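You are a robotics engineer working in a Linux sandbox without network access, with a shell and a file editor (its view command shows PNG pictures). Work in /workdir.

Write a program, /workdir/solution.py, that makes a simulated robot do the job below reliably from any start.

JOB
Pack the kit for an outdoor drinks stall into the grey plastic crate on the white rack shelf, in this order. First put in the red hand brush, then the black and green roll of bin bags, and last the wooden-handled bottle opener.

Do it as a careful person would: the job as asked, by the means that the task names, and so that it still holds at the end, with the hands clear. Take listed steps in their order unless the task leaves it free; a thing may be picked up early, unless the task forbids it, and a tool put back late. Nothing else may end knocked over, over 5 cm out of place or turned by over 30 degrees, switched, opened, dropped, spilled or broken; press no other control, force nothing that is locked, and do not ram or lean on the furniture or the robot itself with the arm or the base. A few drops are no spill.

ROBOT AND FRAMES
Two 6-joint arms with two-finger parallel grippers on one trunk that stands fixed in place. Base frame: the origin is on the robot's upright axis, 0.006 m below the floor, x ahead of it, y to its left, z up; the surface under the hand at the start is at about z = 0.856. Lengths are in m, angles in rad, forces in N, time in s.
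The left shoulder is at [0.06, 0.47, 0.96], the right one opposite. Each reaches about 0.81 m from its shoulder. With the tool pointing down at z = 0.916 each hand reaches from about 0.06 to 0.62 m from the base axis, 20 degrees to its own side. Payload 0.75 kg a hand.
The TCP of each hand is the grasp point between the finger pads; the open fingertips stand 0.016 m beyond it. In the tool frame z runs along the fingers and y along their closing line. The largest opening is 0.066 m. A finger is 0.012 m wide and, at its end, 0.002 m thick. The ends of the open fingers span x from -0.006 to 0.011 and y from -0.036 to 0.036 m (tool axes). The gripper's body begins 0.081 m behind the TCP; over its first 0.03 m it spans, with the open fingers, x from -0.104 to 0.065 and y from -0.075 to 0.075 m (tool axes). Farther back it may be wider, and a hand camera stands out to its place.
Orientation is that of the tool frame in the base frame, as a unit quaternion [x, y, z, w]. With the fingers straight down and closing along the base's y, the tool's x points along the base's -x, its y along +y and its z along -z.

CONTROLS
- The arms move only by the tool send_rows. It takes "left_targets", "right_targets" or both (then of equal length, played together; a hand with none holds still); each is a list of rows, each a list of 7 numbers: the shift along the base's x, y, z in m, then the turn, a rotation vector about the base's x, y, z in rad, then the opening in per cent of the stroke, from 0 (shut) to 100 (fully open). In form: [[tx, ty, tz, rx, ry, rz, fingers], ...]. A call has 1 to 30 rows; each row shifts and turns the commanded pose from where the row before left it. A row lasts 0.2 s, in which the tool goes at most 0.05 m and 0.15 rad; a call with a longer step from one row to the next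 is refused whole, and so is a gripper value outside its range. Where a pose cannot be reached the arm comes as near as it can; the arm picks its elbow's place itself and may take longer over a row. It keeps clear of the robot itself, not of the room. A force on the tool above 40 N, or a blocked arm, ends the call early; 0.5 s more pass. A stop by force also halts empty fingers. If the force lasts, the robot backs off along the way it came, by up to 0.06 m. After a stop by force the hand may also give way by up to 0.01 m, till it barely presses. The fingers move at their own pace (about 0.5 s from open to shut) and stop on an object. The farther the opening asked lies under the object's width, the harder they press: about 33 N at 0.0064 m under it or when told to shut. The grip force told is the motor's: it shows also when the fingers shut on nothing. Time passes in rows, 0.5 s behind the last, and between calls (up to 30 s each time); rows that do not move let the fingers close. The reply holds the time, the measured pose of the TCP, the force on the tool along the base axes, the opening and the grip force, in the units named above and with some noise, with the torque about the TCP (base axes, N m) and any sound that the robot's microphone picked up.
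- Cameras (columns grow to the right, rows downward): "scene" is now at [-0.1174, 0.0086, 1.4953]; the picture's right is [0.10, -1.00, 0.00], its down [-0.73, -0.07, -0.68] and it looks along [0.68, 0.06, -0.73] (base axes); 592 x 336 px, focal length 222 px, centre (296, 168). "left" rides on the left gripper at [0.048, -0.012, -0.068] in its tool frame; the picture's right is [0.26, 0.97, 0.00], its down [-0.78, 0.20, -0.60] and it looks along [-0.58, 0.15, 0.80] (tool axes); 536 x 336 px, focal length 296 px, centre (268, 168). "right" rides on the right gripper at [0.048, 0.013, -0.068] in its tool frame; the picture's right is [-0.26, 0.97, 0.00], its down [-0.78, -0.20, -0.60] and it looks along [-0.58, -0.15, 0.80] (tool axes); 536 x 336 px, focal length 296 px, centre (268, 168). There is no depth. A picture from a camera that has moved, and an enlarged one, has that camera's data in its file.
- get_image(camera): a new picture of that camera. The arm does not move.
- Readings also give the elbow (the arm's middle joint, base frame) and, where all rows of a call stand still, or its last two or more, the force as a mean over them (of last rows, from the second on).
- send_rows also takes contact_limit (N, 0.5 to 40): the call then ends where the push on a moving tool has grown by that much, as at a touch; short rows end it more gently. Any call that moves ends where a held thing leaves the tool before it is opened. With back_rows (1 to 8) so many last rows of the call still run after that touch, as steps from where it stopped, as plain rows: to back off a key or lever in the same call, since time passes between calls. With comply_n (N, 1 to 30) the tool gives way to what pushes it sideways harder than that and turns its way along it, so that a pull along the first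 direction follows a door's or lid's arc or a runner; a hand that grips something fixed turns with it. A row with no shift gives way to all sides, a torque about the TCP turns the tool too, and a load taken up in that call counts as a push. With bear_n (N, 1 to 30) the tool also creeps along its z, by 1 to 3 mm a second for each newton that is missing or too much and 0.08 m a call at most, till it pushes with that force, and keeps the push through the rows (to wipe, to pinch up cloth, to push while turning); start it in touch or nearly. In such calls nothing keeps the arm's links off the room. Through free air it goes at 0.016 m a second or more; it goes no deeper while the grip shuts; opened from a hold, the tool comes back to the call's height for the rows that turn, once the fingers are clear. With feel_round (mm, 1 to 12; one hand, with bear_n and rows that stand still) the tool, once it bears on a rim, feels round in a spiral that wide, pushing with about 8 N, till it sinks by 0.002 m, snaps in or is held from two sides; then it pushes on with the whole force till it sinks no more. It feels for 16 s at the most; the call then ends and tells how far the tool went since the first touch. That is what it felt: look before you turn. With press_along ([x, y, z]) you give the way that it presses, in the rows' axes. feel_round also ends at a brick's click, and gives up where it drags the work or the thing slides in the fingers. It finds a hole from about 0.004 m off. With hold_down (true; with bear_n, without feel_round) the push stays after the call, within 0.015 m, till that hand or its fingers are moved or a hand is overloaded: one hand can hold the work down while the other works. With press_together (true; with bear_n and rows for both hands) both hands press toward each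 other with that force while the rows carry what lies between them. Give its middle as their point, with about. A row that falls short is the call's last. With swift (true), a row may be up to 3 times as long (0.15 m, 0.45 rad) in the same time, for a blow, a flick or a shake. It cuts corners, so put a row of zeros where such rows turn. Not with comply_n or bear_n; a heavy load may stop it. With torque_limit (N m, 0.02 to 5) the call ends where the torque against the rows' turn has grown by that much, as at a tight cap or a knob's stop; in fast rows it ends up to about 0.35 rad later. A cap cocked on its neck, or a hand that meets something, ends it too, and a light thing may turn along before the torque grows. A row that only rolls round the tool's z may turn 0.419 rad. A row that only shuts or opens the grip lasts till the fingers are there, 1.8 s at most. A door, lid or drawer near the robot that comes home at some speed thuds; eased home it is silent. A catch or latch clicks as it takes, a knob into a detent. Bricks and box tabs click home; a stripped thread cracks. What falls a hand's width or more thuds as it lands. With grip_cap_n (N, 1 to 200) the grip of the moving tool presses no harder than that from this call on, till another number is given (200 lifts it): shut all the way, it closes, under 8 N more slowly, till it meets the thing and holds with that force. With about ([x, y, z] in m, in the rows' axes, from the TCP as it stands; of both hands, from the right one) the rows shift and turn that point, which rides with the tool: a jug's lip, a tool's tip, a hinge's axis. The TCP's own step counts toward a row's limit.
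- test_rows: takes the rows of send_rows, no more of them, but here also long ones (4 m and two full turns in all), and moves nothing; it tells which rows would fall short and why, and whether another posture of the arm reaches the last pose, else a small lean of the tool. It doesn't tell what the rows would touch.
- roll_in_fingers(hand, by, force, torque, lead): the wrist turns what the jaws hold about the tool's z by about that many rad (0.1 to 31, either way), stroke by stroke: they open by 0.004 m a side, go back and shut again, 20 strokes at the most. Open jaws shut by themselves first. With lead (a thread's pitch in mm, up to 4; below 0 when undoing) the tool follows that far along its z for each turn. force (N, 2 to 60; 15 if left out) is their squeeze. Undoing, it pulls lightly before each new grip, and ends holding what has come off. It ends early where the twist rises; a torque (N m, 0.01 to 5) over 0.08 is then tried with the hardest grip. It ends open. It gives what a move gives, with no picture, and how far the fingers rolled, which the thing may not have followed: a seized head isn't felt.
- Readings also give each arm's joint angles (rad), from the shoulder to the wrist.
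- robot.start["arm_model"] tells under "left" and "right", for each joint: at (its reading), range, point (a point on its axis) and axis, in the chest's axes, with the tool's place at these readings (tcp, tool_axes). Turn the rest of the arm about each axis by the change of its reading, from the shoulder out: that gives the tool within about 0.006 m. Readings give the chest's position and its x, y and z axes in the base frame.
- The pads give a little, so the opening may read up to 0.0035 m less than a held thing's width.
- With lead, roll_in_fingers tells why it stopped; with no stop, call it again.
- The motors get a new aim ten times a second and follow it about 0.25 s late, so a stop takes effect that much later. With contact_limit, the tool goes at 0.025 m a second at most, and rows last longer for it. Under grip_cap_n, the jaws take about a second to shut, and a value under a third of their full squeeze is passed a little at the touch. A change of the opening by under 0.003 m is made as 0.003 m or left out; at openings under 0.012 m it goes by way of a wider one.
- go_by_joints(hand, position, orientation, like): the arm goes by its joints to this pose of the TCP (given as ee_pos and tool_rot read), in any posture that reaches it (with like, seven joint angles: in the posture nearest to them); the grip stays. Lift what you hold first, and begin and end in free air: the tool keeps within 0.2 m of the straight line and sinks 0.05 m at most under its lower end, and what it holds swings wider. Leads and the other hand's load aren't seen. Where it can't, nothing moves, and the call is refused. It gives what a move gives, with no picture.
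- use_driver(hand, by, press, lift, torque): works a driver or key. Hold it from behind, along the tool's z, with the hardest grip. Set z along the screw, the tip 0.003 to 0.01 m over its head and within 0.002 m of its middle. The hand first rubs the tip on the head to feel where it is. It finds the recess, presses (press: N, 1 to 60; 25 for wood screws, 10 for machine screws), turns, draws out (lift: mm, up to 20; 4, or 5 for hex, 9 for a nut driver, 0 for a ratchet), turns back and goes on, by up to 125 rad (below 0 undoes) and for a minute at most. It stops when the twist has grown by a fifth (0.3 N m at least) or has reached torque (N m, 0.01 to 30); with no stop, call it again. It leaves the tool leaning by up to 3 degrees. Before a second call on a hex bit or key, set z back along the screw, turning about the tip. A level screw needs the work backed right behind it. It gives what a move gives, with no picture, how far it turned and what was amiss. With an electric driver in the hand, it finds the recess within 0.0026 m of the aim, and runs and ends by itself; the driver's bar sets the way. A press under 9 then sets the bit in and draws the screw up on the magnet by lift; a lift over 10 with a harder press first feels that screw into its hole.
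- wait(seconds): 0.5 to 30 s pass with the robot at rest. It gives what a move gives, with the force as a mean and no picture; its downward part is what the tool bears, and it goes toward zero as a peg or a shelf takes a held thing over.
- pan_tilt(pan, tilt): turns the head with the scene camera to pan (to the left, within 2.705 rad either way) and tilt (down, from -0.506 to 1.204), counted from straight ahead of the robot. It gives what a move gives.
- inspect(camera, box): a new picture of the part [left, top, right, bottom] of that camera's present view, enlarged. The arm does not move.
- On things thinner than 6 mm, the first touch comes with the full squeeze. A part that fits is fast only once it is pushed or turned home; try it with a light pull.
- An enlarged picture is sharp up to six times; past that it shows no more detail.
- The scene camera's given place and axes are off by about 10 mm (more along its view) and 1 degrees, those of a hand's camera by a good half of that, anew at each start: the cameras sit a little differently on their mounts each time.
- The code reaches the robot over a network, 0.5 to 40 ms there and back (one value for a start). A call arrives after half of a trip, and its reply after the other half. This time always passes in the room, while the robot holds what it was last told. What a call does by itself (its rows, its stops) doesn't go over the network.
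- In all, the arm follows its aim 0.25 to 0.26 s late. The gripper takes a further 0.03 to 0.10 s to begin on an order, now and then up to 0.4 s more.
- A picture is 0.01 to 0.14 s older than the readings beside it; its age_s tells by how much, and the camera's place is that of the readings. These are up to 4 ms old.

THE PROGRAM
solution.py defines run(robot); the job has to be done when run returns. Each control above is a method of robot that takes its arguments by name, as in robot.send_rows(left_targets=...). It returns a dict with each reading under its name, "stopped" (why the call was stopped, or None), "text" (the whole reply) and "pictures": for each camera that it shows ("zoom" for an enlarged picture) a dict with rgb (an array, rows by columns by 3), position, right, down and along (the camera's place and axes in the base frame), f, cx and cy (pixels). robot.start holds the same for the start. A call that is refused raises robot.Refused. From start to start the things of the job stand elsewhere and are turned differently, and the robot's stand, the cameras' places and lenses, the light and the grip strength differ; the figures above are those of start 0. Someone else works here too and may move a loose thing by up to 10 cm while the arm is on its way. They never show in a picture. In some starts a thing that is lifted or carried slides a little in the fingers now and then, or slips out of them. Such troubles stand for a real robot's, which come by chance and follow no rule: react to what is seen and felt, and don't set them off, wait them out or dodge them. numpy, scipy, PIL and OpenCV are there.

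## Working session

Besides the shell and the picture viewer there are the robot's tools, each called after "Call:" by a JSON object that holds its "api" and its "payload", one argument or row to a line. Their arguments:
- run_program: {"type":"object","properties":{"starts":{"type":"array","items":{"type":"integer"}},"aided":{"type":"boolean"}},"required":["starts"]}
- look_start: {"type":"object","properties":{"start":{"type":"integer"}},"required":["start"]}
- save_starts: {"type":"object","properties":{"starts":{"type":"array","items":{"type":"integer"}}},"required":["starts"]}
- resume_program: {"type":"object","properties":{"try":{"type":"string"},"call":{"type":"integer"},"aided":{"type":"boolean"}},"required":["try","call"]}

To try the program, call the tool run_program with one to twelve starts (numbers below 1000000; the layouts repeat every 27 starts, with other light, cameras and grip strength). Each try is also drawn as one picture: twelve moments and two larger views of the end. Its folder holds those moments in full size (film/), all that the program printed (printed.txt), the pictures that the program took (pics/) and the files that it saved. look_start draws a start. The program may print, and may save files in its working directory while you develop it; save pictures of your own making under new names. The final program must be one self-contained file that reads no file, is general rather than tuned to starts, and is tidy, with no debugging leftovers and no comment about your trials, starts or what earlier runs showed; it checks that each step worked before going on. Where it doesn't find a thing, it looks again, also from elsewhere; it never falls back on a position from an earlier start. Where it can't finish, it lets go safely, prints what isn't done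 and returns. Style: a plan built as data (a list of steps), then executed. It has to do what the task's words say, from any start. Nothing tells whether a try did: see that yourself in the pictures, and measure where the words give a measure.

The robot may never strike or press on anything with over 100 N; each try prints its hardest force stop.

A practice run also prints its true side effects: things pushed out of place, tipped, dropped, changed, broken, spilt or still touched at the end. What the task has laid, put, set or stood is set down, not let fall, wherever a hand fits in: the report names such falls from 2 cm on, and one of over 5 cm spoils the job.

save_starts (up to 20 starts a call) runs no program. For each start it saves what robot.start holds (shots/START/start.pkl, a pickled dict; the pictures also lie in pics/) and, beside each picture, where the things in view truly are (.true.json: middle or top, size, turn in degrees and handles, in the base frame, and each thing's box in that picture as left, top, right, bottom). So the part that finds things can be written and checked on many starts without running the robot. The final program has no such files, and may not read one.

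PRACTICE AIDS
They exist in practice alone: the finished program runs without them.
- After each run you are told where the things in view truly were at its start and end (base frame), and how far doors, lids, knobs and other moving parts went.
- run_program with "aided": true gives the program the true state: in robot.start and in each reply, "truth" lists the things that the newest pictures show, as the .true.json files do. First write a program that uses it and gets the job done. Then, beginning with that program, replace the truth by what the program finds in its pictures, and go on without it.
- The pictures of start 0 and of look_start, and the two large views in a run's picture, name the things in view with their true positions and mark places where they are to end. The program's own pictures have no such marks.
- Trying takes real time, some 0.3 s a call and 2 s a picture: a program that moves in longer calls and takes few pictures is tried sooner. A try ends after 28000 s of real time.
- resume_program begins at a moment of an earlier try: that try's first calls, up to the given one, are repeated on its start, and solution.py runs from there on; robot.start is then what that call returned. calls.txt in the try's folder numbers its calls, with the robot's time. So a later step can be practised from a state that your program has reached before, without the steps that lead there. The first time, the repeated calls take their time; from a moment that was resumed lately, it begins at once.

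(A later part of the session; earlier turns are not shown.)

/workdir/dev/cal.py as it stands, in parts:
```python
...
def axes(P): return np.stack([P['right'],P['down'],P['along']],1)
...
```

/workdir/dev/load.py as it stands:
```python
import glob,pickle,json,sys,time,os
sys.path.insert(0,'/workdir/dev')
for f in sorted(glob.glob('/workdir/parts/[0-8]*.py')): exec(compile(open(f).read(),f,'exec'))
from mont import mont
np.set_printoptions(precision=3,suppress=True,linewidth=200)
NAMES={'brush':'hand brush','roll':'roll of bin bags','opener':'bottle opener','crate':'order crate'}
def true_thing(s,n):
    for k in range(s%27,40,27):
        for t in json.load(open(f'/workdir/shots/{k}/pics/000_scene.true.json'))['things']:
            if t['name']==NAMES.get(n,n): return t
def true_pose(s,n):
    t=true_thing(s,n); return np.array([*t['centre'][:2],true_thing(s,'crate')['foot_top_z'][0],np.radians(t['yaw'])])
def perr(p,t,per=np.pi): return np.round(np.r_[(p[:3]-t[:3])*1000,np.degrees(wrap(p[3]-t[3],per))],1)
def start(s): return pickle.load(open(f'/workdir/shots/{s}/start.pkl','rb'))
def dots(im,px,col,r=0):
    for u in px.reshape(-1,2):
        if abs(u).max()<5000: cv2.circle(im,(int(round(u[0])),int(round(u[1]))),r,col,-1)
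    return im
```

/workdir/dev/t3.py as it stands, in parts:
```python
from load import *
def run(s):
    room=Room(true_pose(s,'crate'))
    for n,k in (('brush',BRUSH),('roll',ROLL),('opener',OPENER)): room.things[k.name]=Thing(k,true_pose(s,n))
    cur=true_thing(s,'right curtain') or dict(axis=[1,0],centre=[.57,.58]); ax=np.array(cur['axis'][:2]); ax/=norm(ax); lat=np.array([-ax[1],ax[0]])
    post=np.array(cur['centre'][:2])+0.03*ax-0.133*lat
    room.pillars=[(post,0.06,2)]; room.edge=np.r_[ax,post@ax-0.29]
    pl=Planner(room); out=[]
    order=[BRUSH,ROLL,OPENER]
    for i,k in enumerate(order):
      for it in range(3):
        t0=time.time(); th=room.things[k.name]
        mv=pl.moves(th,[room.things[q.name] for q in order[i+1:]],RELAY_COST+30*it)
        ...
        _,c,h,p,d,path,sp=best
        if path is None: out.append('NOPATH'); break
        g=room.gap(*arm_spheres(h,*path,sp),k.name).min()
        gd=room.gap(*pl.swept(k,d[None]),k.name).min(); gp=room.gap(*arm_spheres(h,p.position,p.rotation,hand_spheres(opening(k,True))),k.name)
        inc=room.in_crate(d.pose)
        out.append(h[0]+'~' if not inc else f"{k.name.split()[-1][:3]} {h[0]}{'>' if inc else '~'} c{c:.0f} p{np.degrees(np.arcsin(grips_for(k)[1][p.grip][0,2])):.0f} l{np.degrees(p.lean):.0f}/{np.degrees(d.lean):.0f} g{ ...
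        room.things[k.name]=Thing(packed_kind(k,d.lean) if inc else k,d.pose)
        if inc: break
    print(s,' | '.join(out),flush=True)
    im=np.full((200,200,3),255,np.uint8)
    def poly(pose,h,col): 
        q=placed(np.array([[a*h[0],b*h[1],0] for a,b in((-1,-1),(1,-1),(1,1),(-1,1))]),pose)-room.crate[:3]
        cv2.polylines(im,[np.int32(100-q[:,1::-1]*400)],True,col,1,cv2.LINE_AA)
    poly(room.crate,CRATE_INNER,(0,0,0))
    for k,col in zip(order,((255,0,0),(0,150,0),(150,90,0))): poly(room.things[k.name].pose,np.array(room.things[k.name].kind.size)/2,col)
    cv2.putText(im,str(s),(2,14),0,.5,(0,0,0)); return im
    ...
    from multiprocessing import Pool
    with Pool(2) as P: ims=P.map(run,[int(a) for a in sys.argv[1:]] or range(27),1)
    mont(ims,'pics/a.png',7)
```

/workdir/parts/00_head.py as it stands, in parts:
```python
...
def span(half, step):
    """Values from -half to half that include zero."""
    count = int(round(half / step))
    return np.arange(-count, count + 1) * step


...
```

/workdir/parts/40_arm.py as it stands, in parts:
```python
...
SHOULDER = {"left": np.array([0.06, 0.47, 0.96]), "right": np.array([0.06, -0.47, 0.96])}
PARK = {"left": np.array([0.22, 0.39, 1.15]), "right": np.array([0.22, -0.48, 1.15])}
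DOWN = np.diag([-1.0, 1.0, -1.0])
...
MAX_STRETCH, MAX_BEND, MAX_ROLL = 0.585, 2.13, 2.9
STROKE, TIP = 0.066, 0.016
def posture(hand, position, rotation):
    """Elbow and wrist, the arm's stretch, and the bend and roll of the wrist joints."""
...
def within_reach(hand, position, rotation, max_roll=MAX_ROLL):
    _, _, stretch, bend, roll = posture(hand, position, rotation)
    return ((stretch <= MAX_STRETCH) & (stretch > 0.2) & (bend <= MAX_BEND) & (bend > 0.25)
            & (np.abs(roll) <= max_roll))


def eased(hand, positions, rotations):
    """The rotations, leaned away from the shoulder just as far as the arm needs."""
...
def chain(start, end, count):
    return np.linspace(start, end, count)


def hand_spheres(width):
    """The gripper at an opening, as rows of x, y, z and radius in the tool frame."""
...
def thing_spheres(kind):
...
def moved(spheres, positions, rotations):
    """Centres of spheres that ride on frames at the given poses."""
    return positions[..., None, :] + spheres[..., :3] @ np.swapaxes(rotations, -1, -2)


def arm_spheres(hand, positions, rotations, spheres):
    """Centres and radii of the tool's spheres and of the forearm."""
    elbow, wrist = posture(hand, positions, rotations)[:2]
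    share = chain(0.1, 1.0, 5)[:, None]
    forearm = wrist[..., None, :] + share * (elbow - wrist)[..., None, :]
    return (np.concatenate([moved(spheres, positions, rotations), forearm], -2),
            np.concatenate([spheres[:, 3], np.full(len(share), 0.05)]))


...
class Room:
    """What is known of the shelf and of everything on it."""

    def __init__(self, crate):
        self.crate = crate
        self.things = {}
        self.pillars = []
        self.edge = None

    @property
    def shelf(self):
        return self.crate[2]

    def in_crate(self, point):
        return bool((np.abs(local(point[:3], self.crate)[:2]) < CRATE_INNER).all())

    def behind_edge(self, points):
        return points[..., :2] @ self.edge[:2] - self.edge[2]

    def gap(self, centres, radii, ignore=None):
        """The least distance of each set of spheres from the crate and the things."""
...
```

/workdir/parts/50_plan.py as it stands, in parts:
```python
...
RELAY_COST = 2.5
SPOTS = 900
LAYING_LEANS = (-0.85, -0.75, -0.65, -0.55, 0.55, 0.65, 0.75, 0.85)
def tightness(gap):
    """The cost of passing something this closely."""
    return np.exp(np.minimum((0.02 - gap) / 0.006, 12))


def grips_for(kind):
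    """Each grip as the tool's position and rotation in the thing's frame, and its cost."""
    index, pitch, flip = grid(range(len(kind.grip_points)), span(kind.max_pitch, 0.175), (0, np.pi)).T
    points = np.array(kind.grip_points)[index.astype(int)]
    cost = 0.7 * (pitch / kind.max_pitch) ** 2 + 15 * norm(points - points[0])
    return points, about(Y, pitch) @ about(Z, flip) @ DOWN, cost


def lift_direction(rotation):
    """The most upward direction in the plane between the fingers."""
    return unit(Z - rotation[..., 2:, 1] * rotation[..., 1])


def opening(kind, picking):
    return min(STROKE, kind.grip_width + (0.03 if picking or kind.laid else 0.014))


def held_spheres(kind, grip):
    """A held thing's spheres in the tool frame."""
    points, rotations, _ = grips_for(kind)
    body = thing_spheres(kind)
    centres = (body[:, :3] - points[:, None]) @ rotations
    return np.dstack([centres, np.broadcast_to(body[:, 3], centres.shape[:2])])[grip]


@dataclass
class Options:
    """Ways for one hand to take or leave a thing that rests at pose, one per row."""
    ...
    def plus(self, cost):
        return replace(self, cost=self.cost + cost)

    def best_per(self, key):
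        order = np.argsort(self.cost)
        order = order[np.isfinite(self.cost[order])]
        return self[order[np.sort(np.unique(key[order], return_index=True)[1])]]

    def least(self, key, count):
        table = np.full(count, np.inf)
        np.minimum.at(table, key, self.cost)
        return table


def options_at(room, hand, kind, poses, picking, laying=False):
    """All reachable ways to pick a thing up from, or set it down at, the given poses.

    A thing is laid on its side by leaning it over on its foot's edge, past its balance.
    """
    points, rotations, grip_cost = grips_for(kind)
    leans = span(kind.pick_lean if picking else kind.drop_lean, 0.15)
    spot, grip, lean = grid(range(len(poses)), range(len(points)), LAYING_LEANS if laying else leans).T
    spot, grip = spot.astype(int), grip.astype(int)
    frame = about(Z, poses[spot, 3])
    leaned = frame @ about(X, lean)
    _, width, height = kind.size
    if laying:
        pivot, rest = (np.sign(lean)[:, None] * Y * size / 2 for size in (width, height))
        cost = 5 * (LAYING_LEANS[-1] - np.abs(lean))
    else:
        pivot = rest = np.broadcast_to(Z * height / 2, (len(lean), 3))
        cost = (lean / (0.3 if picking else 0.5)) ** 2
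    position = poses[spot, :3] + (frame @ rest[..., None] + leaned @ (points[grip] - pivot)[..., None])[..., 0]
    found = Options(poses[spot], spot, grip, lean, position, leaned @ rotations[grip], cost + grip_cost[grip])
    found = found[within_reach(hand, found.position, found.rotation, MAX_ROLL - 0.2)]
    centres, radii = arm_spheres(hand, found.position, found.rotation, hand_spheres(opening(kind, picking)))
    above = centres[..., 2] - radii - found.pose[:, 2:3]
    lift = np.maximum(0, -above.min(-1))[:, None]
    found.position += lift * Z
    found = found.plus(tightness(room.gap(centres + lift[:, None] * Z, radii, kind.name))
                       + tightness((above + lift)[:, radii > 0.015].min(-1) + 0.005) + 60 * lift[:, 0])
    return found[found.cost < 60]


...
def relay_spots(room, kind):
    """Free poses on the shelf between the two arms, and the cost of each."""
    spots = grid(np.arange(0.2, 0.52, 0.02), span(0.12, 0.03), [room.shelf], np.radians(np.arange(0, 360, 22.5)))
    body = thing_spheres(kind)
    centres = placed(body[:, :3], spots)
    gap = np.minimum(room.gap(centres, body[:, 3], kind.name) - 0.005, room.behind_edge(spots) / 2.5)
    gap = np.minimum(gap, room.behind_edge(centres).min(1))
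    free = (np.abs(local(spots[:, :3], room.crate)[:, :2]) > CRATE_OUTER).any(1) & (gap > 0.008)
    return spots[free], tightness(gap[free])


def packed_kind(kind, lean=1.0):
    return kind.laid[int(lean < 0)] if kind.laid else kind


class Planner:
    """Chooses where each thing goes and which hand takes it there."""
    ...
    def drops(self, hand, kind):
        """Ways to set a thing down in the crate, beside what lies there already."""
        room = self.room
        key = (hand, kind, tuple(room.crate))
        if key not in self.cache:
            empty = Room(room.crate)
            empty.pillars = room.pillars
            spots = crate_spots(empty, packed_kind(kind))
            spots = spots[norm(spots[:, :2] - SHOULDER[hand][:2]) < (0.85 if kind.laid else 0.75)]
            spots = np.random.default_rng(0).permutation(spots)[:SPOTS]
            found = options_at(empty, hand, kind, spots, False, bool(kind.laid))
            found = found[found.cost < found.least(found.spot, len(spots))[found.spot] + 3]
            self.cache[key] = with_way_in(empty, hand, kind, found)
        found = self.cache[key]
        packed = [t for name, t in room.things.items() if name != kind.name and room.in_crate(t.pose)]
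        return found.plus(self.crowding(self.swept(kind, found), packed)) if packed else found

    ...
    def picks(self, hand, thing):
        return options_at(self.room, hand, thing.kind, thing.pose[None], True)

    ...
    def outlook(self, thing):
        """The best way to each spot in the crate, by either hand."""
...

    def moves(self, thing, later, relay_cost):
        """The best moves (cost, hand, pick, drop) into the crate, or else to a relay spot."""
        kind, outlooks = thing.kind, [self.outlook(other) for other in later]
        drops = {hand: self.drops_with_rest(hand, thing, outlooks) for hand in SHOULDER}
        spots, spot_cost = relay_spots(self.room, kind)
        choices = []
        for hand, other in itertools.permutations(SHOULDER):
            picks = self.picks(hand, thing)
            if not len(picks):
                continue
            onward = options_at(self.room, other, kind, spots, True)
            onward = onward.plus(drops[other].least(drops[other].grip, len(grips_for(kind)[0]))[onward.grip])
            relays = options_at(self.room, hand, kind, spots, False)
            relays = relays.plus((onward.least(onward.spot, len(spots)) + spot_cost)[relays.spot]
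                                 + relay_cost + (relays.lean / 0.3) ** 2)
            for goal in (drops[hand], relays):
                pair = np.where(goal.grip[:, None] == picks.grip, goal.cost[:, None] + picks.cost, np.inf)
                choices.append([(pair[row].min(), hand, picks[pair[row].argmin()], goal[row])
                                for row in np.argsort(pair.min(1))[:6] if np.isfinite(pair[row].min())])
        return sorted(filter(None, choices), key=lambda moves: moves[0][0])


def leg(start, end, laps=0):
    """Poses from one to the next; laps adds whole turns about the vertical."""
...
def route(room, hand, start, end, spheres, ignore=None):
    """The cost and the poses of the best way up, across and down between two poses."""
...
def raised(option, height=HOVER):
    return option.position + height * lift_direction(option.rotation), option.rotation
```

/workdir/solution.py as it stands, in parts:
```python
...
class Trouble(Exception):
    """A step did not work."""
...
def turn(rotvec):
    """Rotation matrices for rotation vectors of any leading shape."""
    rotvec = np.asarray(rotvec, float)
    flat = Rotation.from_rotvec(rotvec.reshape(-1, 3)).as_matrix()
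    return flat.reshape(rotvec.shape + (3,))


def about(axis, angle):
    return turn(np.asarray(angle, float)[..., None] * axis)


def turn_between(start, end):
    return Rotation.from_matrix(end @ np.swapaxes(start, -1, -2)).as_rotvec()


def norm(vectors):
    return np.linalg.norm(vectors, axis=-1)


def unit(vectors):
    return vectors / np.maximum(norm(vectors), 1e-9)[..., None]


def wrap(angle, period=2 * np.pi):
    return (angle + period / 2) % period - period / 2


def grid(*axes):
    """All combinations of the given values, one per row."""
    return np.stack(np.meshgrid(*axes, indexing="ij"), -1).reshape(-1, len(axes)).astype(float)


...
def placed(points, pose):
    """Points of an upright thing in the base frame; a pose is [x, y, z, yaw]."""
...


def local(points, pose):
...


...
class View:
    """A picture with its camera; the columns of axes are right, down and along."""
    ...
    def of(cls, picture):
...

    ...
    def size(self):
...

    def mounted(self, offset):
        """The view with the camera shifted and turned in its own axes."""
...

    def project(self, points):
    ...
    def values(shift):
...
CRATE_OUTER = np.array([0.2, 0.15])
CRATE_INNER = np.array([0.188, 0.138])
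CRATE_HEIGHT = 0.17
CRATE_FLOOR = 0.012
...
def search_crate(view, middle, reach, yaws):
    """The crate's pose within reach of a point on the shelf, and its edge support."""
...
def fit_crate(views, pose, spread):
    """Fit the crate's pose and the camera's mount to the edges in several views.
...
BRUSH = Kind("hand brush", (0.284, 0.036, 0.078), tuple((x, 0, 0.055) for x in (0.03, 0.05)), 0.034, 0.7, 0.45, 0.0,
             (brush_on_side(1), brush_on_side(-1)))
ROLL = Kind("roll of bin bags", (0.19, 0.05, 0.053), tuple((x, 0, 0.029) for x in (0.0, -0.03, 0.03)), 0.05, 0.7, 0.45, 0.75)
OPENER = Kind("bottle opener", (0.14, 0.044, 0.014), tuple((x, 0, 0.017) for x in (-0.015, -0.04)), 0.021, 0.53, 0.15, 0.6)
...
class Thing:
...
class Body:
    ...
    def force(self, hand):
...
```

View /workdir/pics/a.png

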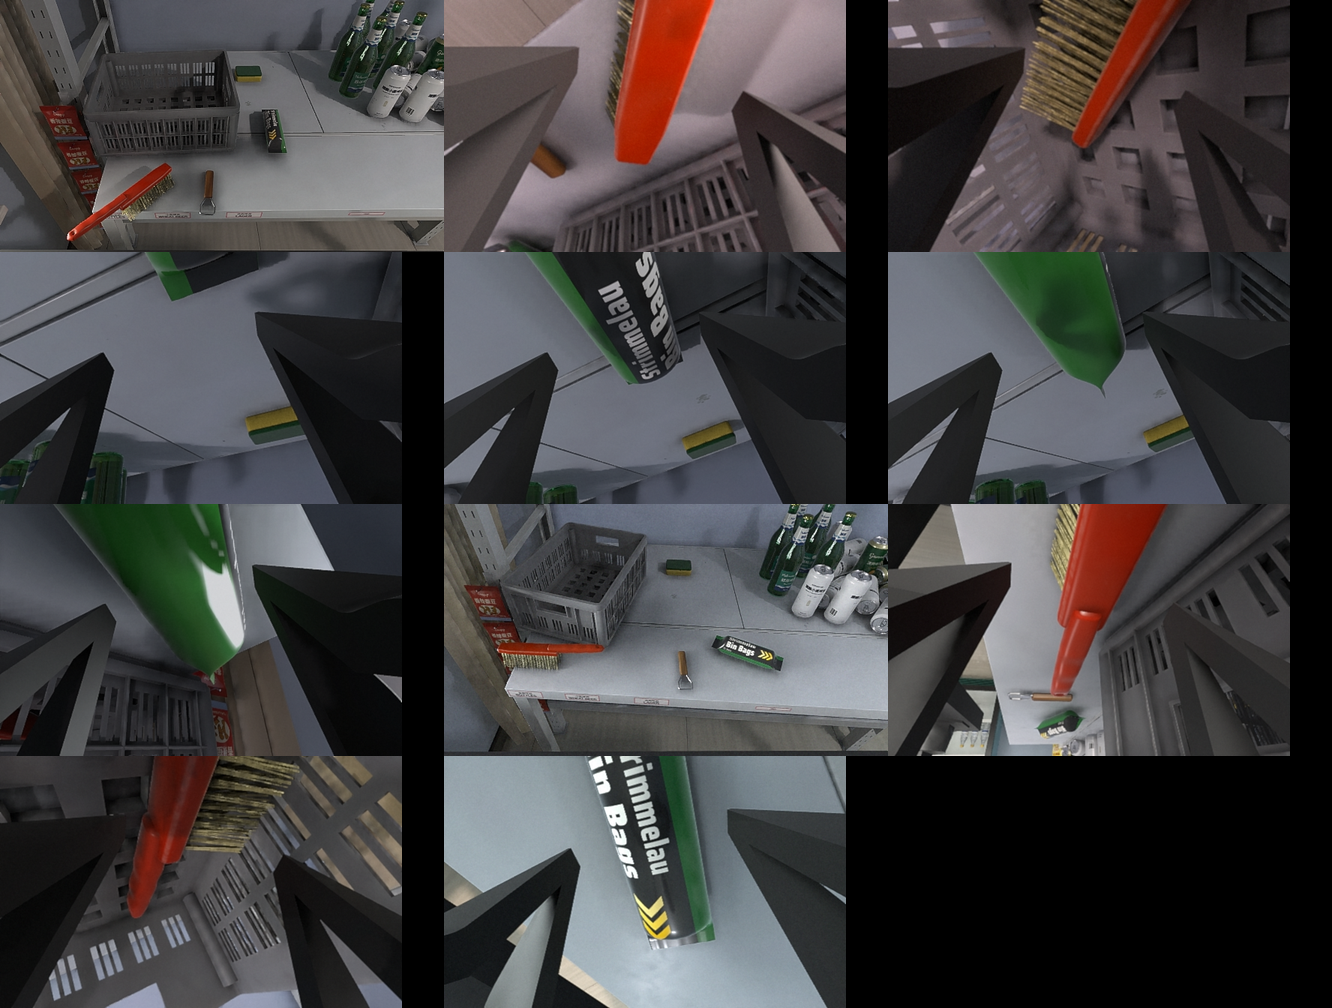

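```bash
cd /workdir; export OMP_NUM_THREADS=1 OPENBLAS_NUM_THREADS=1; python - <<'E'
def sub(f,*pairs):
    s=open(f).read()
    for a,b in zip(pairs[::2],pairs[1::2]):
        assert s.count(a)==1,(f,a,s.count(a)); s=s.replace(a,b)
    open(f,'w').write(s)
open('dev/ed.py','w').write('''def sub(f,*pairs):
    s=open(f).read()
    for a,b in zip(pairs[::2],pairs[1::2]):
        assert s.count(a)==1,(f,a,s.count(a)); s=s.replace(a,b)
    open(f,'w').write(s)
''')
sub('parts/40_arm.py',"share = chain(0.1, 1.0, 5)[:, None]","share = np.array([0.12, 0.24, 0.38, 0.55, 0.75, 1.0])[:, None]",
"np.full(len(share), 0.05)]","0.034 + 0.02 * share[:, 0] ** 2]")
sub('parts/50_plan.py',"SPOTS = 900","SPOTS = 1000","(0.85 if kind.laid else 0.75)","(0.77 if kind.laid else 0.69)",
"""    centres, radii = arm_spheres(hand, found.position, found.rotation, hand_spheres(opening(kind, picking)))
""","""    found = found.plus((np.maximum(posture(hand, found.position, found.rotation)[2] - 0.55, 0) / 0.03) ** 2)
    centres, radii = arm_spheres(hand, found.position, found.rotation, hand_spheres(opening(kind, picking)))
""",
"span(0.12, 0.03), [room.shelf]","span(0.18, 0.03), [room.shelf]")
s=open('dev/t3.py').read()
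s=s.replace("def run(s):\n    room=Room(true_pose(s,'crate'))","def run(a):\n    s,_,pull=str(a).partition('-'); s=int(s)\n    room=Room(true_pose(s,'crate')-[float(pull or 0)/100,0,0,0])").replace("axis=[1,0],centre=[.57,.58]","axis=[1.,0],centre=[.6,.58]").replace("print(s,","print(a,").replace("[int(a) for a in sys.argv[1:]]","sys.argv[1:]")
open('dev/t3.py','w').write(s)
E
time python dev/t3.py 0 1 3 4 9 12 14 18 19 20 22 24 22-4 22-7 22-10 20-3 20-6 3-3
```

```text
0 bru l> c26 p-10 l0/-32 g54/32/27 6s | r~ | bag l> c22 p-20 l0/26 g58/18/15 | ope l> c8 p-10 l0/-9 g25/10/15
1 bru l> c26 p-20 l-26/-32 g33/29/29 7s | r~ | bag l> c16 p-20 l0/26 g50/28/25 | r~ | ope l> c9 p-10 l-9/9 g48/16/12
3 bru l> c29 p-10 l0/-37 g89/22/24 5s | r~ | bag l> c13 p-20 l0/26 g50/25/21 | ope l> c10 p10 l0/9 g99/16/11
4 bru l> c32 p-10 l26/37 g14/32/39 9s | r~ | bag l> c16 p-20 l-9/-26 g29/18/17 | r~ | ope l> c7 p-20 l-9/-9 g17/16/17
12 bru l> c36 p-20 l-9/32 g33/34/30 5s | r~ | bag l> c26 p20 l0/26 g53/23/15 | r~ | ope l> c17 p-20 l0/-9 g42/13/10
9 bru l> c39 p-20 l0/32 g46/39/36 5s | r~ | bag l> c32 p-20 l0/-26 g47/18/15 | r~ | ope l> c17 p-10 l0/9 g36/14/8
14 bru l> c25 p-20 l-9/32 g26/39/35 5s | r~ | bag l> c20 p20 l-9/26 g29/28/15 | ope l> c10 p-20 l-9/-9 g49/20/11
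18 bru l> c18 p-20 l0/-32 g80/32/37 9s | r~ | bag l> c10 p20 l0/-9 g30/23/26 | ope r> c4 p-20 l0/0 g86/17/22
19 bru l> c37 p-10 l0/-32 g36/26/27 5s | r~ | bag l> c30 p20 l0/26 g39/12/11 | r~ | ope l> c13 p10 l0/9 g48/14/10
22 bru l> c133 p10 l0/-37 g91/6/14 3s | r~ | bag l> c630 p30 l0/-17 g36/-13/-14 | r~ | ope l> c603 p-30 l0/17 g34/-10/-15
20 bru l> c40 p-10 l0/37 g34/26/27 6s | r~ | bag l> c31 p-20 l0/26 g72/13/11 | r~ | ope l> c17 p0 l-9/-17 g80/11/10
22-4 bru l> c44 p10 l0/-32 g63/23/27 4s | r~ | bag l> c37 p30 l-9/9 g29/18/9 | r~ | ope l> c22 p-20 l-9/9 g25/9/8
24 bru l> c13 p10 l9/37 g32/41/37 12s | r~ | bag l> c7 p10 l-9/-17 g24/25/27 | bottle opener NONE
22-7 bru l> c25 p0 l9/-37 g39/34/45 5s | r~ | bag l> c19 p-30 l-17/9 g29/17/16 | ope l> c11 p-30 l-9/0 g47/17/18
22-10 bru l> c16 p0 l17/-37 g24/12/27 7s | r~ | bag l> c12 p-10 l-26/0 g21/27/26 | ope l> c8 p-30 l-9/9 g24/23/17
20-3 bru l> c28 p-10 l-9/37 g21/32/27 7s | r~ | bag l> c10 p30 l0/17 g51/25/25 | r~ | ope l> c3 p-20 l0/0 g43/20/21
20-6 bru l> c22 p-10 l-26/37 g24/42/27 9s | r~ | bag l> c9 p30 l9/26 g36/27/27 | r~ | ope l> c3 p-10 l-9/0 g27/23/21
3-3 bru l> c20 p-10 l0/-37 g59/42/27 6s | r~ | bag l> c7 p30 l0/-17 g52/25/25 | ope l> c4 p10 l0/-9 g76/22/17
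real	2m56.221s
user	4m48.625s
sys	0m41.643s
```

```bash
cd /workdir; cat > parts/60_body.py <<'E'


# ---------------------------------------------------------------- the robot

class Slipped(Trouble):
    """The held thing left the fingers."""


class Stopped(Trouble):
    """The arm was stopped by force."""


def led(hand, positions, rotations, lead):
    """Commands that lead the poses by the play which friction leaves in shoulder and elbow.

    lead is how far these two joints are led at the first pose; the last lead is returned too.
    """
    elbow, wrist = posture(hand, positions, rotations)[:2]
    outward = (wrist - SHOULDER[hand]) * [1, 1, 0]
    upper, fore = (np.arctan2(link[:, 2], (link * unit(outward)).sum(1))
                   for link in (elbow - SHOULDER[hand], wrist - elbow))
    leads = [lead]
    for change, reach in zip(np.diff([upper, fore - upper]).T, norm(outward)[1:]):
        leads.append(np.clip(leads[-1] + [8, 3] * change, -0.002, [0.075 * reach, 0.011]))
    for pivot, angle in zip((elbow, SHOULDER[hand]), np.transpose(leads)[::-1]):
        raising = turn(np.cross(unit(outward), Z) * angle[:, None])
        positions, rotations = pivot + (raising @ (positions - pivot)[..., None])[..., 0], raising @ rotations
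    return positions, rotations, leads[-1]


def paced(positions, rotations, pace):
    """Poses along a way, one for each row, that start and end gently."""
    shifts, turns = np.diff(positions, axis=0), turn_between(rotations[:-1], rotations[1:])
    lengths = np.maximum(norm(shifts) / 0.03, norm(turns) / 0.13) + 1e-6
    marks = np.concatenate([[0], np.cumsum(lengths)])
    count = int(marks[-1] / pace) + (3 if marks[-1] > pace else 1)
    speeds = np.minimum(np.minimum(np.arange(1, count + 1), np.arange(count, 0, -1)), 3)
    stops = np.concatenate([[0], np.cumsum(speeds)]) / speeds.sum() * marks[-1]
    index = np.clip(np.searchsorted(marks, stops) - 1, 0, len(lengths) - 1)
    share = ((stops - marks[index]) / lengths[index])[:, None]
    return positions[index] + share * shifts[index], turn(share * turns[index]) @ rotations[index]


class Arm:
    """One arm's controls in terms of poses and openings."""

    def __init__(self, body, hand):
        self.body, self.hand = body, hand
        self.opening = STROKE
        self.lead = np.zeros(2)

    def reading(self, name):
        return np.array(self.body.now[f"{self.hand}_{name}"])

    @property
    def pose(self):
        return self.reading("ee_pos"), Rotation.from_quat(self.reading("tool_rot")).as_matrix()

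    def send(self, steps):
        """Play the steps, split where they are too long for a row, and come to rest."""
        fingers = float(np.clip(100 * self.opening / STROKE, 0, 100))
        rows = []
        for step in [*steps, np.zeros(6), np.zeros(6)]:
            parts = int(max(norm(step[:3]) / 0.049, norm(step[3:]) / 0.149)) + 1
            rows += [[*map(float, step / parts), fingers]] * parts
        for first in range(0, len(rows), 30):
            stopped = self.body.call("send_rows", **{self.hand + "_targets": rows[first:first + 30]})["stopped"]
            if stopped:
                self.lead = np.zeros(2)
                raise (Slipped if "left the tool" in stopped else Stopped)(stopped)

    def feels_friction(self):
        """In an arm that is nearly straight, friction reads as a large force along it."""
        _, wrist, stretch, _, _ = posture(self.hand, *self.pose)
        return stretch > 0.55 and norm(np.cross(self.reading("force"), unit(wrist - SHOULDER[self.hand]))) < 22

    def follow(self, positions, rotations, pace=1.0):
        """Move from the measured pose through the given ones."""
        for tries_left in range(4, -1, -1):
            way = [np.concatenate([[now], coming]) for now, coming in zip(self.pose, (positions, rotations))]
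            points, frames, self.lead = led(self.hand, *paced(*way, pace), self.lead)
            try:
                return self.send(np.column_stack([np.diff(points, axis=0), turn_between(frames[:-1], frames[1:])]))
            except Stopped:
                if not (tries_left and self.feels_friction()):
                    raise
            position, rotation = self.pose
            done = np.argmin(norm(positions - position) + 0.2 * norm(turn_between(rotation, rotations)))
            positions, rotations, pace = positions[done:], rotations[done:], pace * 0.7

    def go(self, position, rotation, pace=1.0):
        positions, rotations = leg(self.pose, (position, rotation))
        self.follow(positions, eased(self.hand, positions, rotations), pace)

    def set_fingers(self, width, stages=1):
        start = self.reading("width")
        for self.opening in np.linspace(start, width, stages + 1)[1:]:
            self.send([])

    def touch(self, position, rotation, above, below):
        """Come down on a pose in small steps till the hand stalls; how high above it that is."""
        up, step = lift_direction(rotation), 0.004
        self.go(position + above * up, rotation, 0.4)
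        heights = [(self.pose[0] - position) @ up]
        while len(heights) < 3 or heights[-3] - heights[-1] > step:
            if heights[-1] < -below:
                return None
            self.go(self.pose[0] - step * up, self.pose[1])
            heights.append((self.pose[0] - position) @ up)
        self.send([np.concatenate([2 * step * Z, np.zeros(3)])])
        return heights[-1]


class Body:
    """The robot's arms, head and cameras, and its newest readings."""

    def __init__(self, robot):
        self.robot = robot
        self.now = dict(robot.start)
        self.arms = {hand: Arm(self, hand) for hand in SHOULDER}
        self.mount = {camera: np.zeros(6) for camera in ("scene", *SHOULDER)}
        self.first_view = View.of(robot.start["pictures"]["scene"])
        self.first_head = robot.start["head pan, tilt"]

    def call(self, control, **arguments):
        try:
            reply = getattr(self.robot, control)(**arguments)
        except self.robot.Refused as refusal:
            raise Trouble(f"{control} was refused: {refusal}") from None
        self.now.update(reply)
        return reply

    def turn_head(self, pan, tilt):
        self.call("pan_tilt", pan=float(pan), tilt=float(np.clip(tilt, -0.5, 1.2)))

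    def look_at(self, points):
        """An enlarged view of the head camera that takes in the given points."""
        (pan, tilt), (first_pan, first_tilt) = self.now["head pan, tilt"], self.first_head
        turned = about(Z, pan) @ about(Y, tilt - first_tilt) @ about(Z, -first_pan)
        whole = self.first_view
        lever = 0.1 * whole.axes[:, 2]
        whole = replace(whole, axes=turned @ whole.axes, position=whole.position + turned @ lever - lever)
        pixels = whole.mounted(self.mount["scene"]).project(np.asarray(points))
        low = np.clip(pixels.min(0), 0, whole.size - 40)
        high = np.clip(pixels.max(0), low + 40, whole.size)
        reply = self.call("inspect", camera="scene", box=[int(value) for value in (*low, *high)])
        return View.of(reply["pictures"]["zoom"]).mounted(self.mount["scene"])

    def hand_view(self, hand):
        return View.of(self.call("get_image", camera=hand)["pictures"][hand]).mounted(self.mount[hand])
E
python - <<'E'
import sys; sys.path.insert(0,'/workdir/dev')
from ed import sub
sub('/workdir/parts/50_plan.py',
"""                choices.append([(pair[row].min(), hand, picks[pair[row].argmin()], goal[row])
                                for row in np.argsort(pair.min(1))[:6] if np.isfinite(pair[row].min())])
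        return sorted(filter(None, choices), key=lambda moves: moves[0][0])
""","""                choices += [(option.cost, hand, picks[np.where(picks.grip == option.grip, picks.cost, np.inf).argmin()], option)
                            for option in goal.plus(picks.least(picks.grip, count)[goal.grip]).best_per(goal.grip)[:5]]
        best = (np.inf, None)
        for cost, hand, pick, drop in sorted(choices, key=lambda choice: choice[0]):
            if cost < best[0] - 1.5:
                cost += route(self.room, hand, raised(pick), raised(drop), loaded_spheres(kind, pick.grip), kind.name)[0]
                best = min(best, (cost, (hand, pick, drop)), key=lambda choice: choice[0])
        if best[1] is None:
            raise Trouble(f"neither hand can move the {kind.name} from where it lies")
        return best[1]
""",
"                pair = np.where(goal.grip[:, None] == picks.grip, goal.cost[:, None] + picks.cost, np.inf)\n","",
"""    def moves(self, thing, later, relay_cost):
        \"\"\"The best moves (cost, hand, pick, drop) into the crate, or else to a relay spot.\"\"\"""",
"""    def best_move(self, thing, later, relay_cost):
        \"\"\"The hand, the pick and the drop that bring a thing into the crate or to a relay spot.\"\"\"""",
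"        choices = []\n","        choices, count = [], len(grips_for(kind)[0])\n",
"drops[other].least(drops[other].grip, len(grips_for(kind)[0]))","drops[other].least(drops[other].grip, count)",
"""@dataclass
class Options:""",'''def loaded_spheres(kind, grip):
    return np.concatenate([hand_spheres(kind.grip_width), held_spheres(kind, grip)])


@dataclass
class Options:''',
"""    return option.position + height * lift_direction(option.rotation), option.rotation""",
'''    return option.position + height * lift_direction(option.rotation), option.rotation


RIM_OPENING = 0.05


def rim_grip(room, shift):
    """The cost, the hand and the pose of the best grip on the rim for sliding the crate."""
    way, half = local(room.crate[:3] + shift, room.crate)[:2], (CRATE_INNER + CRATE_OUTER) / 2
    wall = np.argmax(np.abs(way) / half)
    limit = np.where(np.arange(2) == wall, half, half - 0.05)
    point = np.clip(way * half[wall] / abs(way[wall]), -limit, limit)
    side, pitch, lean, flip = grid((-1, 1), span(0.7, 0.175), span(0.3, 0.1), (0, np.pi)).T
    positions = placed(np.column_stack([side[:, None] * point, np.full(len(side), CRATE_HEIGHT - 0.008)]), room.crate)
    rotations = (about(Z, room.crate[3] + (1 - wall) * np.pi / 2) @ about(X, lean) @ about(Y, pitch)
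                 @ about(Z, flip) @ DOWN)
    spheres, choices = hand_spheres(RIM_OPENING), []
    for hand in SHOULDER:
        cost = (pitch / 0.5) ** 2 + (lean / 0.15) ** 2
        cost += tightness(room.gap(*arm_spheres(hand, positions, rotations, spheres[spheres[:, 3] > 0.015])))
        for share in (0, 1):
            cost[~within_reach(hand, positions + share * shift + 0.01 * Z, rotations, MAX_ROLL - 0.2)] = np.inf
        choices.append((cost.min(), hand, positions[cost.argmin()], rotations[cost.argmin()]))
    return min(choices, key=lambda choice: choice[0])


def helpful_shift(room, thing):
    """How to slide the crate if it is out of reach or stands too close to the thing; else None."""
    outside = {name: other for name, other in room.things.items() if not room.in_crate(other.pose)}
    bodies = [(placed(thing_spheres(other.kind)[:, :3], other.pose), thing_spheres(other.kind)[:, 3])
              for other in outside.values()]
    bodies += [(np.array([[*middle, room.shelf]]), radius) for middle, radius, _ in room.pillars]

    def clearances(shift):
        bare = Room(room.crate + [*shift, 0])
        corners = placed(grid((-1, 1), (-1, 1), [0]) * [*CRATE_OUTER, 0], bare.crate)
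        return np.array([bare.gap(*body) for body in bodies] + [room.behind_edge(corners).min() - 0.03])

    def awkwardness(shift):
        after = Room(room.crate + [*shift, 0], outside, room.pillars)
        floor = placed(grid(span(0.138, 0.023), span(0.088, 0.022), [0]), after.crate)
        distance = min(norm((floor - shoulder)[:, :2]).min() for shoulder in SHOULDER.values())
        picking = min(Planner(after).picks(hand, thing).cost.min(initial=300) for hand in SHOULDER)
        return picking + min(np.exp((distance - 0.52) / 0.016), 1000 * distance - 400)

    best, before = (awkwardness(np.zeros(3)) - 7, None), clearances(np.zeros(3))
    for length, angle in grid(np.arange(0.03, 0.11, 0.015), np.radians(np.arange(0, 360, 22.5))):
        shift, cost = about(Z, angle) @ X * length, 30 * length
        if cost < best[0] and (clearances(shift) >= np.minimum(before - 0.003, 0.02)).all():
            cost += awkwardness(shift) + rim_grip(room, shift)[0]
            best = min(best, (cost, shift), key=lambda choice: choice[0])
    return best[1]''',
"""            empty = Room(room.crate)
            empty.pillars = room.pillars
""","""            empty = Room(room.crate, pillars=room.pillars)
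""")
sub('/workdir/parts/40_arm.py',"""    def __init__(self, crate):
        self.crate = crate
        self.things = {}
        self.pillars = []
        self.edge = None
""","""    def __init__(self, crate, things=(), pillars=(), edge=None):
        self.crate = crate
        self.things = dict(things)
        self.pillars = list(pillars)
        self.edge = edge
""","""    def behind_edge(""",'''    def move_crate(self, pose):
        """Take a new pose for the crate and what lies in it; how far it has moved."""
        pose = np.array([*pose[:2], self.shelf, self.crate[3] + wrap(pose[3] - self.crate[3], np.pi)])
        for thing in self.things.values():
            if self.in_crate(thing.pose):
                thing.pose = np.array([*placed(local(thing.pose[None, :3], self.crate), pose)[0],
                                       thing.pose[3] + pose[3] - self.crate[3]])
        shift, self.crate = pose[:3] - self.crate[:3], pose
        return shift

    def behind_edge(''')
E
cat > parts/70_job.py <<'E'


# ---------------------------------------------------------------- the job

ORDER = (BRUSH, ROLL, OPENER)
ATTEMPTS = 9
LOOK_HEIGHT = 0.085


class Job:
    """The steps of the job; each one checks its result and raises Trouble if it failed."""

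    def __init__(self, robot):
        self.body = Body(robot)
        self.arms = self.body.arms
        self.eyes = Eyes(self.body)
        self.room = self.planner = None
        self.packed = []
        self.held = None
        self.slid = np.zeros(3)

    def clear_view(self):
        for hand, arm in self.arms.items():
            arm.go(PARK[hand], DOWN)

    def survey(self):
        self.room = self.eyes.survey()
        self.planner = Planner(self.room)

    def way(self, arm, end, spheres, ignore=None):
        poses = route(self.room, arm.hand, arm.pose, end, spheres, ignore)[1]
        if poses is None:
            raise Trouble(f"the {arm.hand} hand has no way to its goal")
        return poses

    def travel(self, arm, end):
        arm.follow(*self.way(arm, end, hand_spheres(arm.opening)))

    def park(self):
        for hand, arm in self.arms.items():
            if norm(arm.pose[0] - PARK[hand]) > 0.04:
                self.travel(arm, (PARK[hand], DOWN))

    def slide_crate(self, shift):
        """Take the crate by its rim and slide it over the shelf."""
        cost, hand, position, rotation = rim_grip(self.room, shift)
        if not np.isfinite(cost):
            raise Trouble("the crate's rim is out of reach")
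        arm, up = self.arms[hand], lift_direction(rotation)
        arm.opening = RIM_OPENING
        self.travel(arm, (position + 0.06 * up, rotation))
        if self.eyes.crate_moved():
            return
        for height in (0.03, 0.0):
            arm.go(position + height * up, rotation, 0.4)
        arm.set_fingers(0.02)
        before = self.room.crate
        try:
            for _ in range(2):
                arm.go(position + shift, rotation, 0.15)
        finally:
            self.release(arm, RIM_OPENING)
            self.park()
            self.eyes.crate_moved()
            self.slid += (self.room.crate - before)[:3]

    def aim(self, arm, thing, pick):
        """Hover over a thing and correct the pick by what the hand camera sees."""
        arm.opening = STROKE
        self.travel(arm, raised(pick, LOOK_HEIGHT))
        for _ in range(3):
            seen = self.eyes.close_up(arm.hand, thing)
            if seen is None:
                break
            twist = about(Z, seen.pose[3] - thing.pose[3])
            position = seen.pose[:3] + twist @ (pick.position - thing.pose[:3])
            settled = norm(position - pick.position) < 0.012
            thing, pick = seen, replace(pick, pose=seen.pose, position=position, rotation=twist @ pick.rotation)
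            if settled:
                return pick
            arm.go(*raised(pick, LOOK_HEIGHT), 0.5)
        raise Trouble(f"the {thing.kind.name} is not where it was seen")

    def check_grip(self, arm, kind):
        if not 0.55 * kind.grip_width < arm.reading("width") < kind.grip_width + 0.012:
            raise Slipped(f"the {kind.name} is not in the fingers")

    def take(self, arm, thing, pick):
        kind, pick = thing.kind, self.aim(arm, thing, pick)
        arm.opening = opening(kind, True)
        arm.go(*raised(pick), 0.4)
        if pick.position[2] - pick.pose[2] < TIP + 0.009:
            height = arm.touch(pick.position, pick.rotation, 0.016, 0.025)
            if height is None:
                raise Trouble(f"the fingers found no shelf beside the {kind.name}")
        else:
            for height in (0.02, 0.0):
                arm.go(*raised(pick, height), 0.4)
        arm.set_fingers(0)
        self.check_grip(arm, kind)
        self.held = (arm, kind, pick)
        arm.go(*raised(pick), 0.25)
        self.check_grip(arm, kind)

    def put(self, arm, kind, drop):
        """Carry the held thing to a drop, set it down by touch and let go of it."""
        into_crate = self.room.in_crate(drop.pose)
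        positions, rotations = self.way(arm, raised(drop), loaded_spheres(kind, drop.grip), kind.name)
        top = np.flatnonzero(positions[:, 2] > positions[:, 2].max() - 1e-4)[-1]
        arm.follow(positions[:top + 1], rotations[:top + 1], 0.7)
        if into_crate and self.eyes.crate_moved():
            drops = self.planner.drops(arm.hand, kind)
            drops = drops[(drops.grip == drop.grip) & (drops.cost < 25)]
            if not len(drops):
                raise Trouble("the crate was moved out of reach")
            return self.put(arm, kind, drops[drops.cost.argmin()])
        arm.follow(positions[top:], rotations[top:], 0.5)
        self.check_grip(arm, kind)
        height = arm.touch(drop.position, drop.rotation, 0.022, 0.035)
        if height is None:
            raise Trouble(f"nothing bears the {kind.name} where it was to be set down")
        laying = into_crate and kind.laid
        self.held = None
        self.room.things[kind.name] = Thing(packed_kind(kind, drop.lean) if laying else kind, drop.pose)
        self.release(arm, opening(kind, False), 3 if laying else 2)

    @staticmethod
    def release(arm, width, stages=1):
        arm.set_fingers(width, stages)
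        position, rotation = arm.pose
        arm.go(position + 0.06 * lift_direction(rotation), rotation, 0.3)

    def free_hands(self):
        """Put back what is still held, open the fingers and park the arms."""
        if self.held:
            arm, kind, pick = self.held
            try:
                self.check_grip(arm, kind)
                self.put(arm, kind, pick)
            except Slipped:
                pass
            except Trouble:
                arm.touch(*arm.pose, 0.0, arm.pose[0][2] - self.room.shelf)
            finally:
                self.held = None
        for arm in self.arms.values():
            if arm.opening == 0:
                self.release(arm, min(STROKE, arm.reading("width") + 0.02))
        self.park()

    def pack(self, kind):
        later, relay_cost = ORDER[ORDER.index(kind) + 1:], RELAY_COST
        for attempt in range(ATTEMPTS + 1):
            thing = self.eyes.locate(kind, later)
            if self.room.in_crate(thing.pose):
                return
            if attempt == ATTEMPTS:
                raise Trouble(f"the {kind.name} is still outside the crate")
            try:
                shift = helpful_shift(self.room, thing)
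                if shift is not None:
                    self.slide_crate(shift)
                else:
                    hand, pick, drop = self.planner.best_move(thing, later, relay_cost)
                    self.take(self.arms[hand], thing, pick)
                    self.put(self.arms[hand], thing.kind, drop)
                    self.eyes.confirm(hand, kind)
                    relay_cost += 15
            except Trouble as trouble:
                print(f"Looking again: {trouble}")
            self.free_hands()

    def return_crate(self):
        for _ in range(3):
            if norm(self.slid) > 0.02:
                self.slide_crate(-self.slid)
        if norm(self.slid) > 0.035:
            raise Trouble("the crate is not back in its place")


PLAN = [("move the arms out of the view", Job.clear_view),
        ("find the crate", Job.survey),
        *[(f"put the {kind.name} into the crate", Job.pack, kind) for kind in ORDER],
        ("leave the crate in its place", Job.return_crate),
        ("clear the hands", Job.free_hands)]


def run(robot):
    job = Job(robot)
    for number, (_, action, *arguments) in enumerate(PLAN):
        try:
            action(job, *arguments)
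        except Trouble as trouble:
            print(f"Stopped: {trouble}. Not done: " + "; ".join(step[0] for step in PLAN[number:-1]))
            try:
                if job.room:
                    job.free_hands()
                    job.return_crate()
            except Trouble as further:
                print(f"Could not tidy up: {further}")
            return
    print("The brush, the bin bags and the opener are in the crate.")
E
cat > dev/logger.py <<'E'

import pickle, traceback, time, zlib
np.set_printoptions(precision=3,suppress=True,linewidth=200)
LOG=[]; TR={}; OUT=[None]; TAG=['']; JOB=[None]; _print=print
def say(*a): _print(*a,file=OUT[0],flush=True)
def print(*a): _print(*a); say('PRINT',*a)
def tp(n):
    t=TR[n]; return np.array([*t['centre'][:2],TR['order crate']['foot_top_z'][0],np.radians(t['yaw'])])
def mm(v): return '['+' '.join('%.0f'%(1000*x) for x in np.ravel(v))+']'
def hook(cls,name,before=None,after=None):
    old=getattr(cls,name); static=isinstance(cls.__dict__[name],staticmethod)
    def new(*a,**k):
        if before: before(*a,**k)
        r=old(*a,**k)
        if after: after(r,*a,**k)
        return r
    setattr(cls,name,staticmethod(new) if static else new)
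def _called(r,B,c,**k):
    for t in r.get('truth',[]): TR[t['name']]=t
    if r['pictures']: LOG.append(dict(tag=TAG[0],pics=r['pictures'],truth=dict(TR),seen=[t['name'] for t in r.get('truth',[])],now={k:v for k,v in B.now.items() if k not in('pictures','truth','arm_model')},mount=dict(B.mount),
        room=JOB[0].room and dict(crate=JOB[0].room.crate,edge=JOB[0].room.edge,pillars=JOB[0].room.pillars,things={n:(t.kind.size,t.kind.grip_points,t.pose) for n,t in JOB[0].room.things.items()})))
    if r['stopped']: say('  STOPPED t=%.0f'%r['t'],r['stopped'][:70],[(mm(a.pose[0]),'%.3f'%posture(h,*a.pose)[2],a.reading('force')) for h,a in B.arms.items() if h in r['stopped']])
    for l in r['text'].split('\n'):
        if any(w in l for w in('short','sound','heard','thud')): say('  TEXT',l[:150])
hook(Body,'call',after=_called)
hook(Job,'__init__',before=lambda j,r:JOB.__setitem__(0,j))
for _n in ('survey','locate','close_up','confirm','crate_moved'):
    hook(Eyes,_n,before=lambda e,*a,_n=_n:TAG.__setitem__(0,_n+' '+' '.join(getattr(getattr(x,'kind',x),'name','') for x in a).strip()))
def _move(r,pl,th,*a):
    h,p,d=r; k=th.kind
    say('t=%.0f'%JOB[0].body.now['t'],k.name,h,'crate' if pl.room.in_crate(d.pose) else 'relay','cost %.0f/%.0f'%(p.cost,d.cost),'pitch %.0f'%np.degrees(np.arcsin(grips_for(k)[1][p.grip][0,2])),'lean %.2f %.2f'%(p.lean,d.lean),'exp',mm((Z*k.size[2]/2-grips_for(k)[0][p.grip])@grips_for(k)[1][p.grip]),'from',mm(p.pose),'to',mm(d.pose))
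hook(Planner,'best_move',after=_move)
TOUCH=[None]
def _t0(a,p,R,*x): TOUCH[0]=(p,lift_direction(R),[])
def _t1(r,a,*x): say('  touch',' '.join(TOUCH[0][2]),'str %.3f'%posture(a.hand,*a.pose)[2],'err',mm(a.pose[0]-x[0])); TOUCH[0]=None
hook(Arm,'touch',_t0,_t1)
hook(Arm,'send',after=lambda r,a,s:TOUCH[0] and TOUCH[0][2].append('%.0f'%((a.pose[0]-TOUCH[0][0])@TOUCH[0][1]*1000)))
hook(Job,'slide_crate',lambda j,s:say('SLIDE',mm(s),'%.1f'%rim_grip(j.room,s)[0],rim_grip(j.room,s)[1],mm(j.room.crate)),lambda r,j,s:say('  slid',mm(j.slid),mm(j.room.crate)))
def rel(tag,a,k):
    if not TR: return say('  ',tag,'w',mm(a.reading('width')))
    TAG[0]='rel'; p,R=a.pose; a.body.look_at(p+grid((-.25,.25),(-.25,.25),(-.05,.15))); LOG.pop(); t=TR[k.name]
    say('  ',tag,'rel',mm((np.array(t['centre'])-p)@R),'tilt',t['tilt'],'foot',mm(t['foot_top_z'][0]-tp('order crate')[2]),'w',mm(a.reading('width')))
CUR=[None]
hook(Job,'take',lambda j,a,t,p:CUR.__setitem__(0,t.kind),lambda r,j,a,t,p:rel('lifted',a,t.kind))
hook(Job,'release',lambda a,*x:a.opening==0 and rel('down',a,CUR[0]))
_run=run
def run(robot):
    OUT[0]=open('out.txt','w')
    for t in robot.start.get('truth',[]): TR[t['name']]=t
    try: _run(robot)
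    except Exception: say(traceback.format_exc()[-900:])
    for e in LOG:
        for p in e['pics'].values(): p['rgb']=np.asarray(p['rgb'],np.uint8)
    pickle.dump(LOG,open('log.pkl','wb'))
E
cat > dev/eyes_aided.py <<'E'

def around(p,half,top): return p[:3]+grid((-half,half),(-half,half),(0,top))
class Eyes:
    def __init__(s,body): s.body=body
    def overview(s): return s.body.look_at([[0.17,0.42,0.9],[0.2,-0.58,0.85],[0.9,0.4,1.05]])
    def survey(s):
        B=s.body; B.turn_head(0,0.8); v=s.overview()
        sc,cr=search_crate(v,np.array([0.6,0.08,0.85]),0.24,np.arange(0,np.pi,0.06))
        corners=placed(grid((-.22,.22),(-.17,.17),(0,.18)),cr); d=cr[:3]+.09*Z-v.position
        pan,tilt=np.arctan2(d[1],d[0]),np.arctan2(-d[2],norm(d[:2])); vs=[]
        for a in ((pan+.55,tilt),(pan,tilt-.28),(pan-.55,tilt),(0,tilt+.28),(0,.8)):
            B.turn_head(*a); vs.append(B.look_at(corners))
        cr,m,sup=fit_crate(vs,cr,np.array([.05,.05,.03,.1,.01,.01,.02,.02,.02,.02])); B.mount['scene']=m
        say('crate err',mm((cr-tp('order crate'))[:3]),'%.1f'%np.degrees(wrap(cr[3]-tp('order crate')[3],np.pi)),'sup %.2f'%sup.min())
        for h in SHOULDER: B.hand_view(h)
        cur=TR.get('right curtain') or dict(axis=[1.,0],centre=[.6,.58]); ax=unit(np.array(cur['axis'][:2])); post=np.array(cur['centre'][:2])+0.03*ax-0.133*np.array([-ax[1],ax[0]])
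        s.room=Room(tp('order crate'),pillars=[(post,0.06,2)],edge=np.r_[ax,post@ax-0.31]); return s.room
    def crate_moved(s):
        s.body.look_at(around(s.room.crate,.3,.18)); c=tp('order crate'); d=c-s.room.crate
        if norm(d[:2])+.2*abs(wrap(d[3],np.pi))<.008: return False
        say('  CRATE MOVED',mm(d)); s.room.move_crate(c); return True
    def thing(s,k):
        t=TR[k.name]; p=tp(k.name)
        if s.room.in_crate(p): p[2]+=CRATE_FLOOR
        if k.name==BRUSH.name: k=BRUSH if t['tilt']<45 else BRUSH.laid[int(local(np.array(t['handles'][0]),p)[1]>0)]
        return Thing(k,p)
    def locate(s,kind,later):
        tag=TAG[0]; s.crate_moved(); TAG[0]=tag; s.overview()
        for k in (kind,*later): s.room.things[k.name]=s.thing(k)
        if not s.room.in_crate(tp(kind.name)): s.body.look_at(around(tp(kind.name),kind.size[0]/2+.03,.08))
        return s.room.things[kind.name]
    def close_up(s,h,th):
        s.body.hand_view(h); p=tp(th.kind.name)
        if norm((p-th.pose)[:2])>.02: say('  MOVED',mm(p-th.pose)); return None
        return Thing(th.kind,p)
    def confirm(s,h,k):
        s.body.hand_view(h); t=TR[k.name]; d=s.room.things[k.name]
        say('  rest',mm(local(np.array(t['centre']),d.pose)),'%.0f'%np.degrees(wrap(np.radians(t['yaw'])-d.pose[3])),'tilt',t['tilt'],'crate',mm(tp('order crate')-s.room.crate))
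E
python - <<'E'
import sys; sys.path.insert(0,'/workdir/dev')
from ed import sub
sub('/workdir/parts/50_plan.py',"kind, outlooks = thing.kind, [self.outlook(other) for other in later]","kind, things = thing.kind, self.room.things\n        outlooks = [self.outlook(things[other.name]) for other in later if other.name in things]")
E
cat parts/[0-6]*.py dev/eyes_aided.py parts/7*.py dev/logger.py > solution.py; python -c "import solution"
```

```text
(no output)
```

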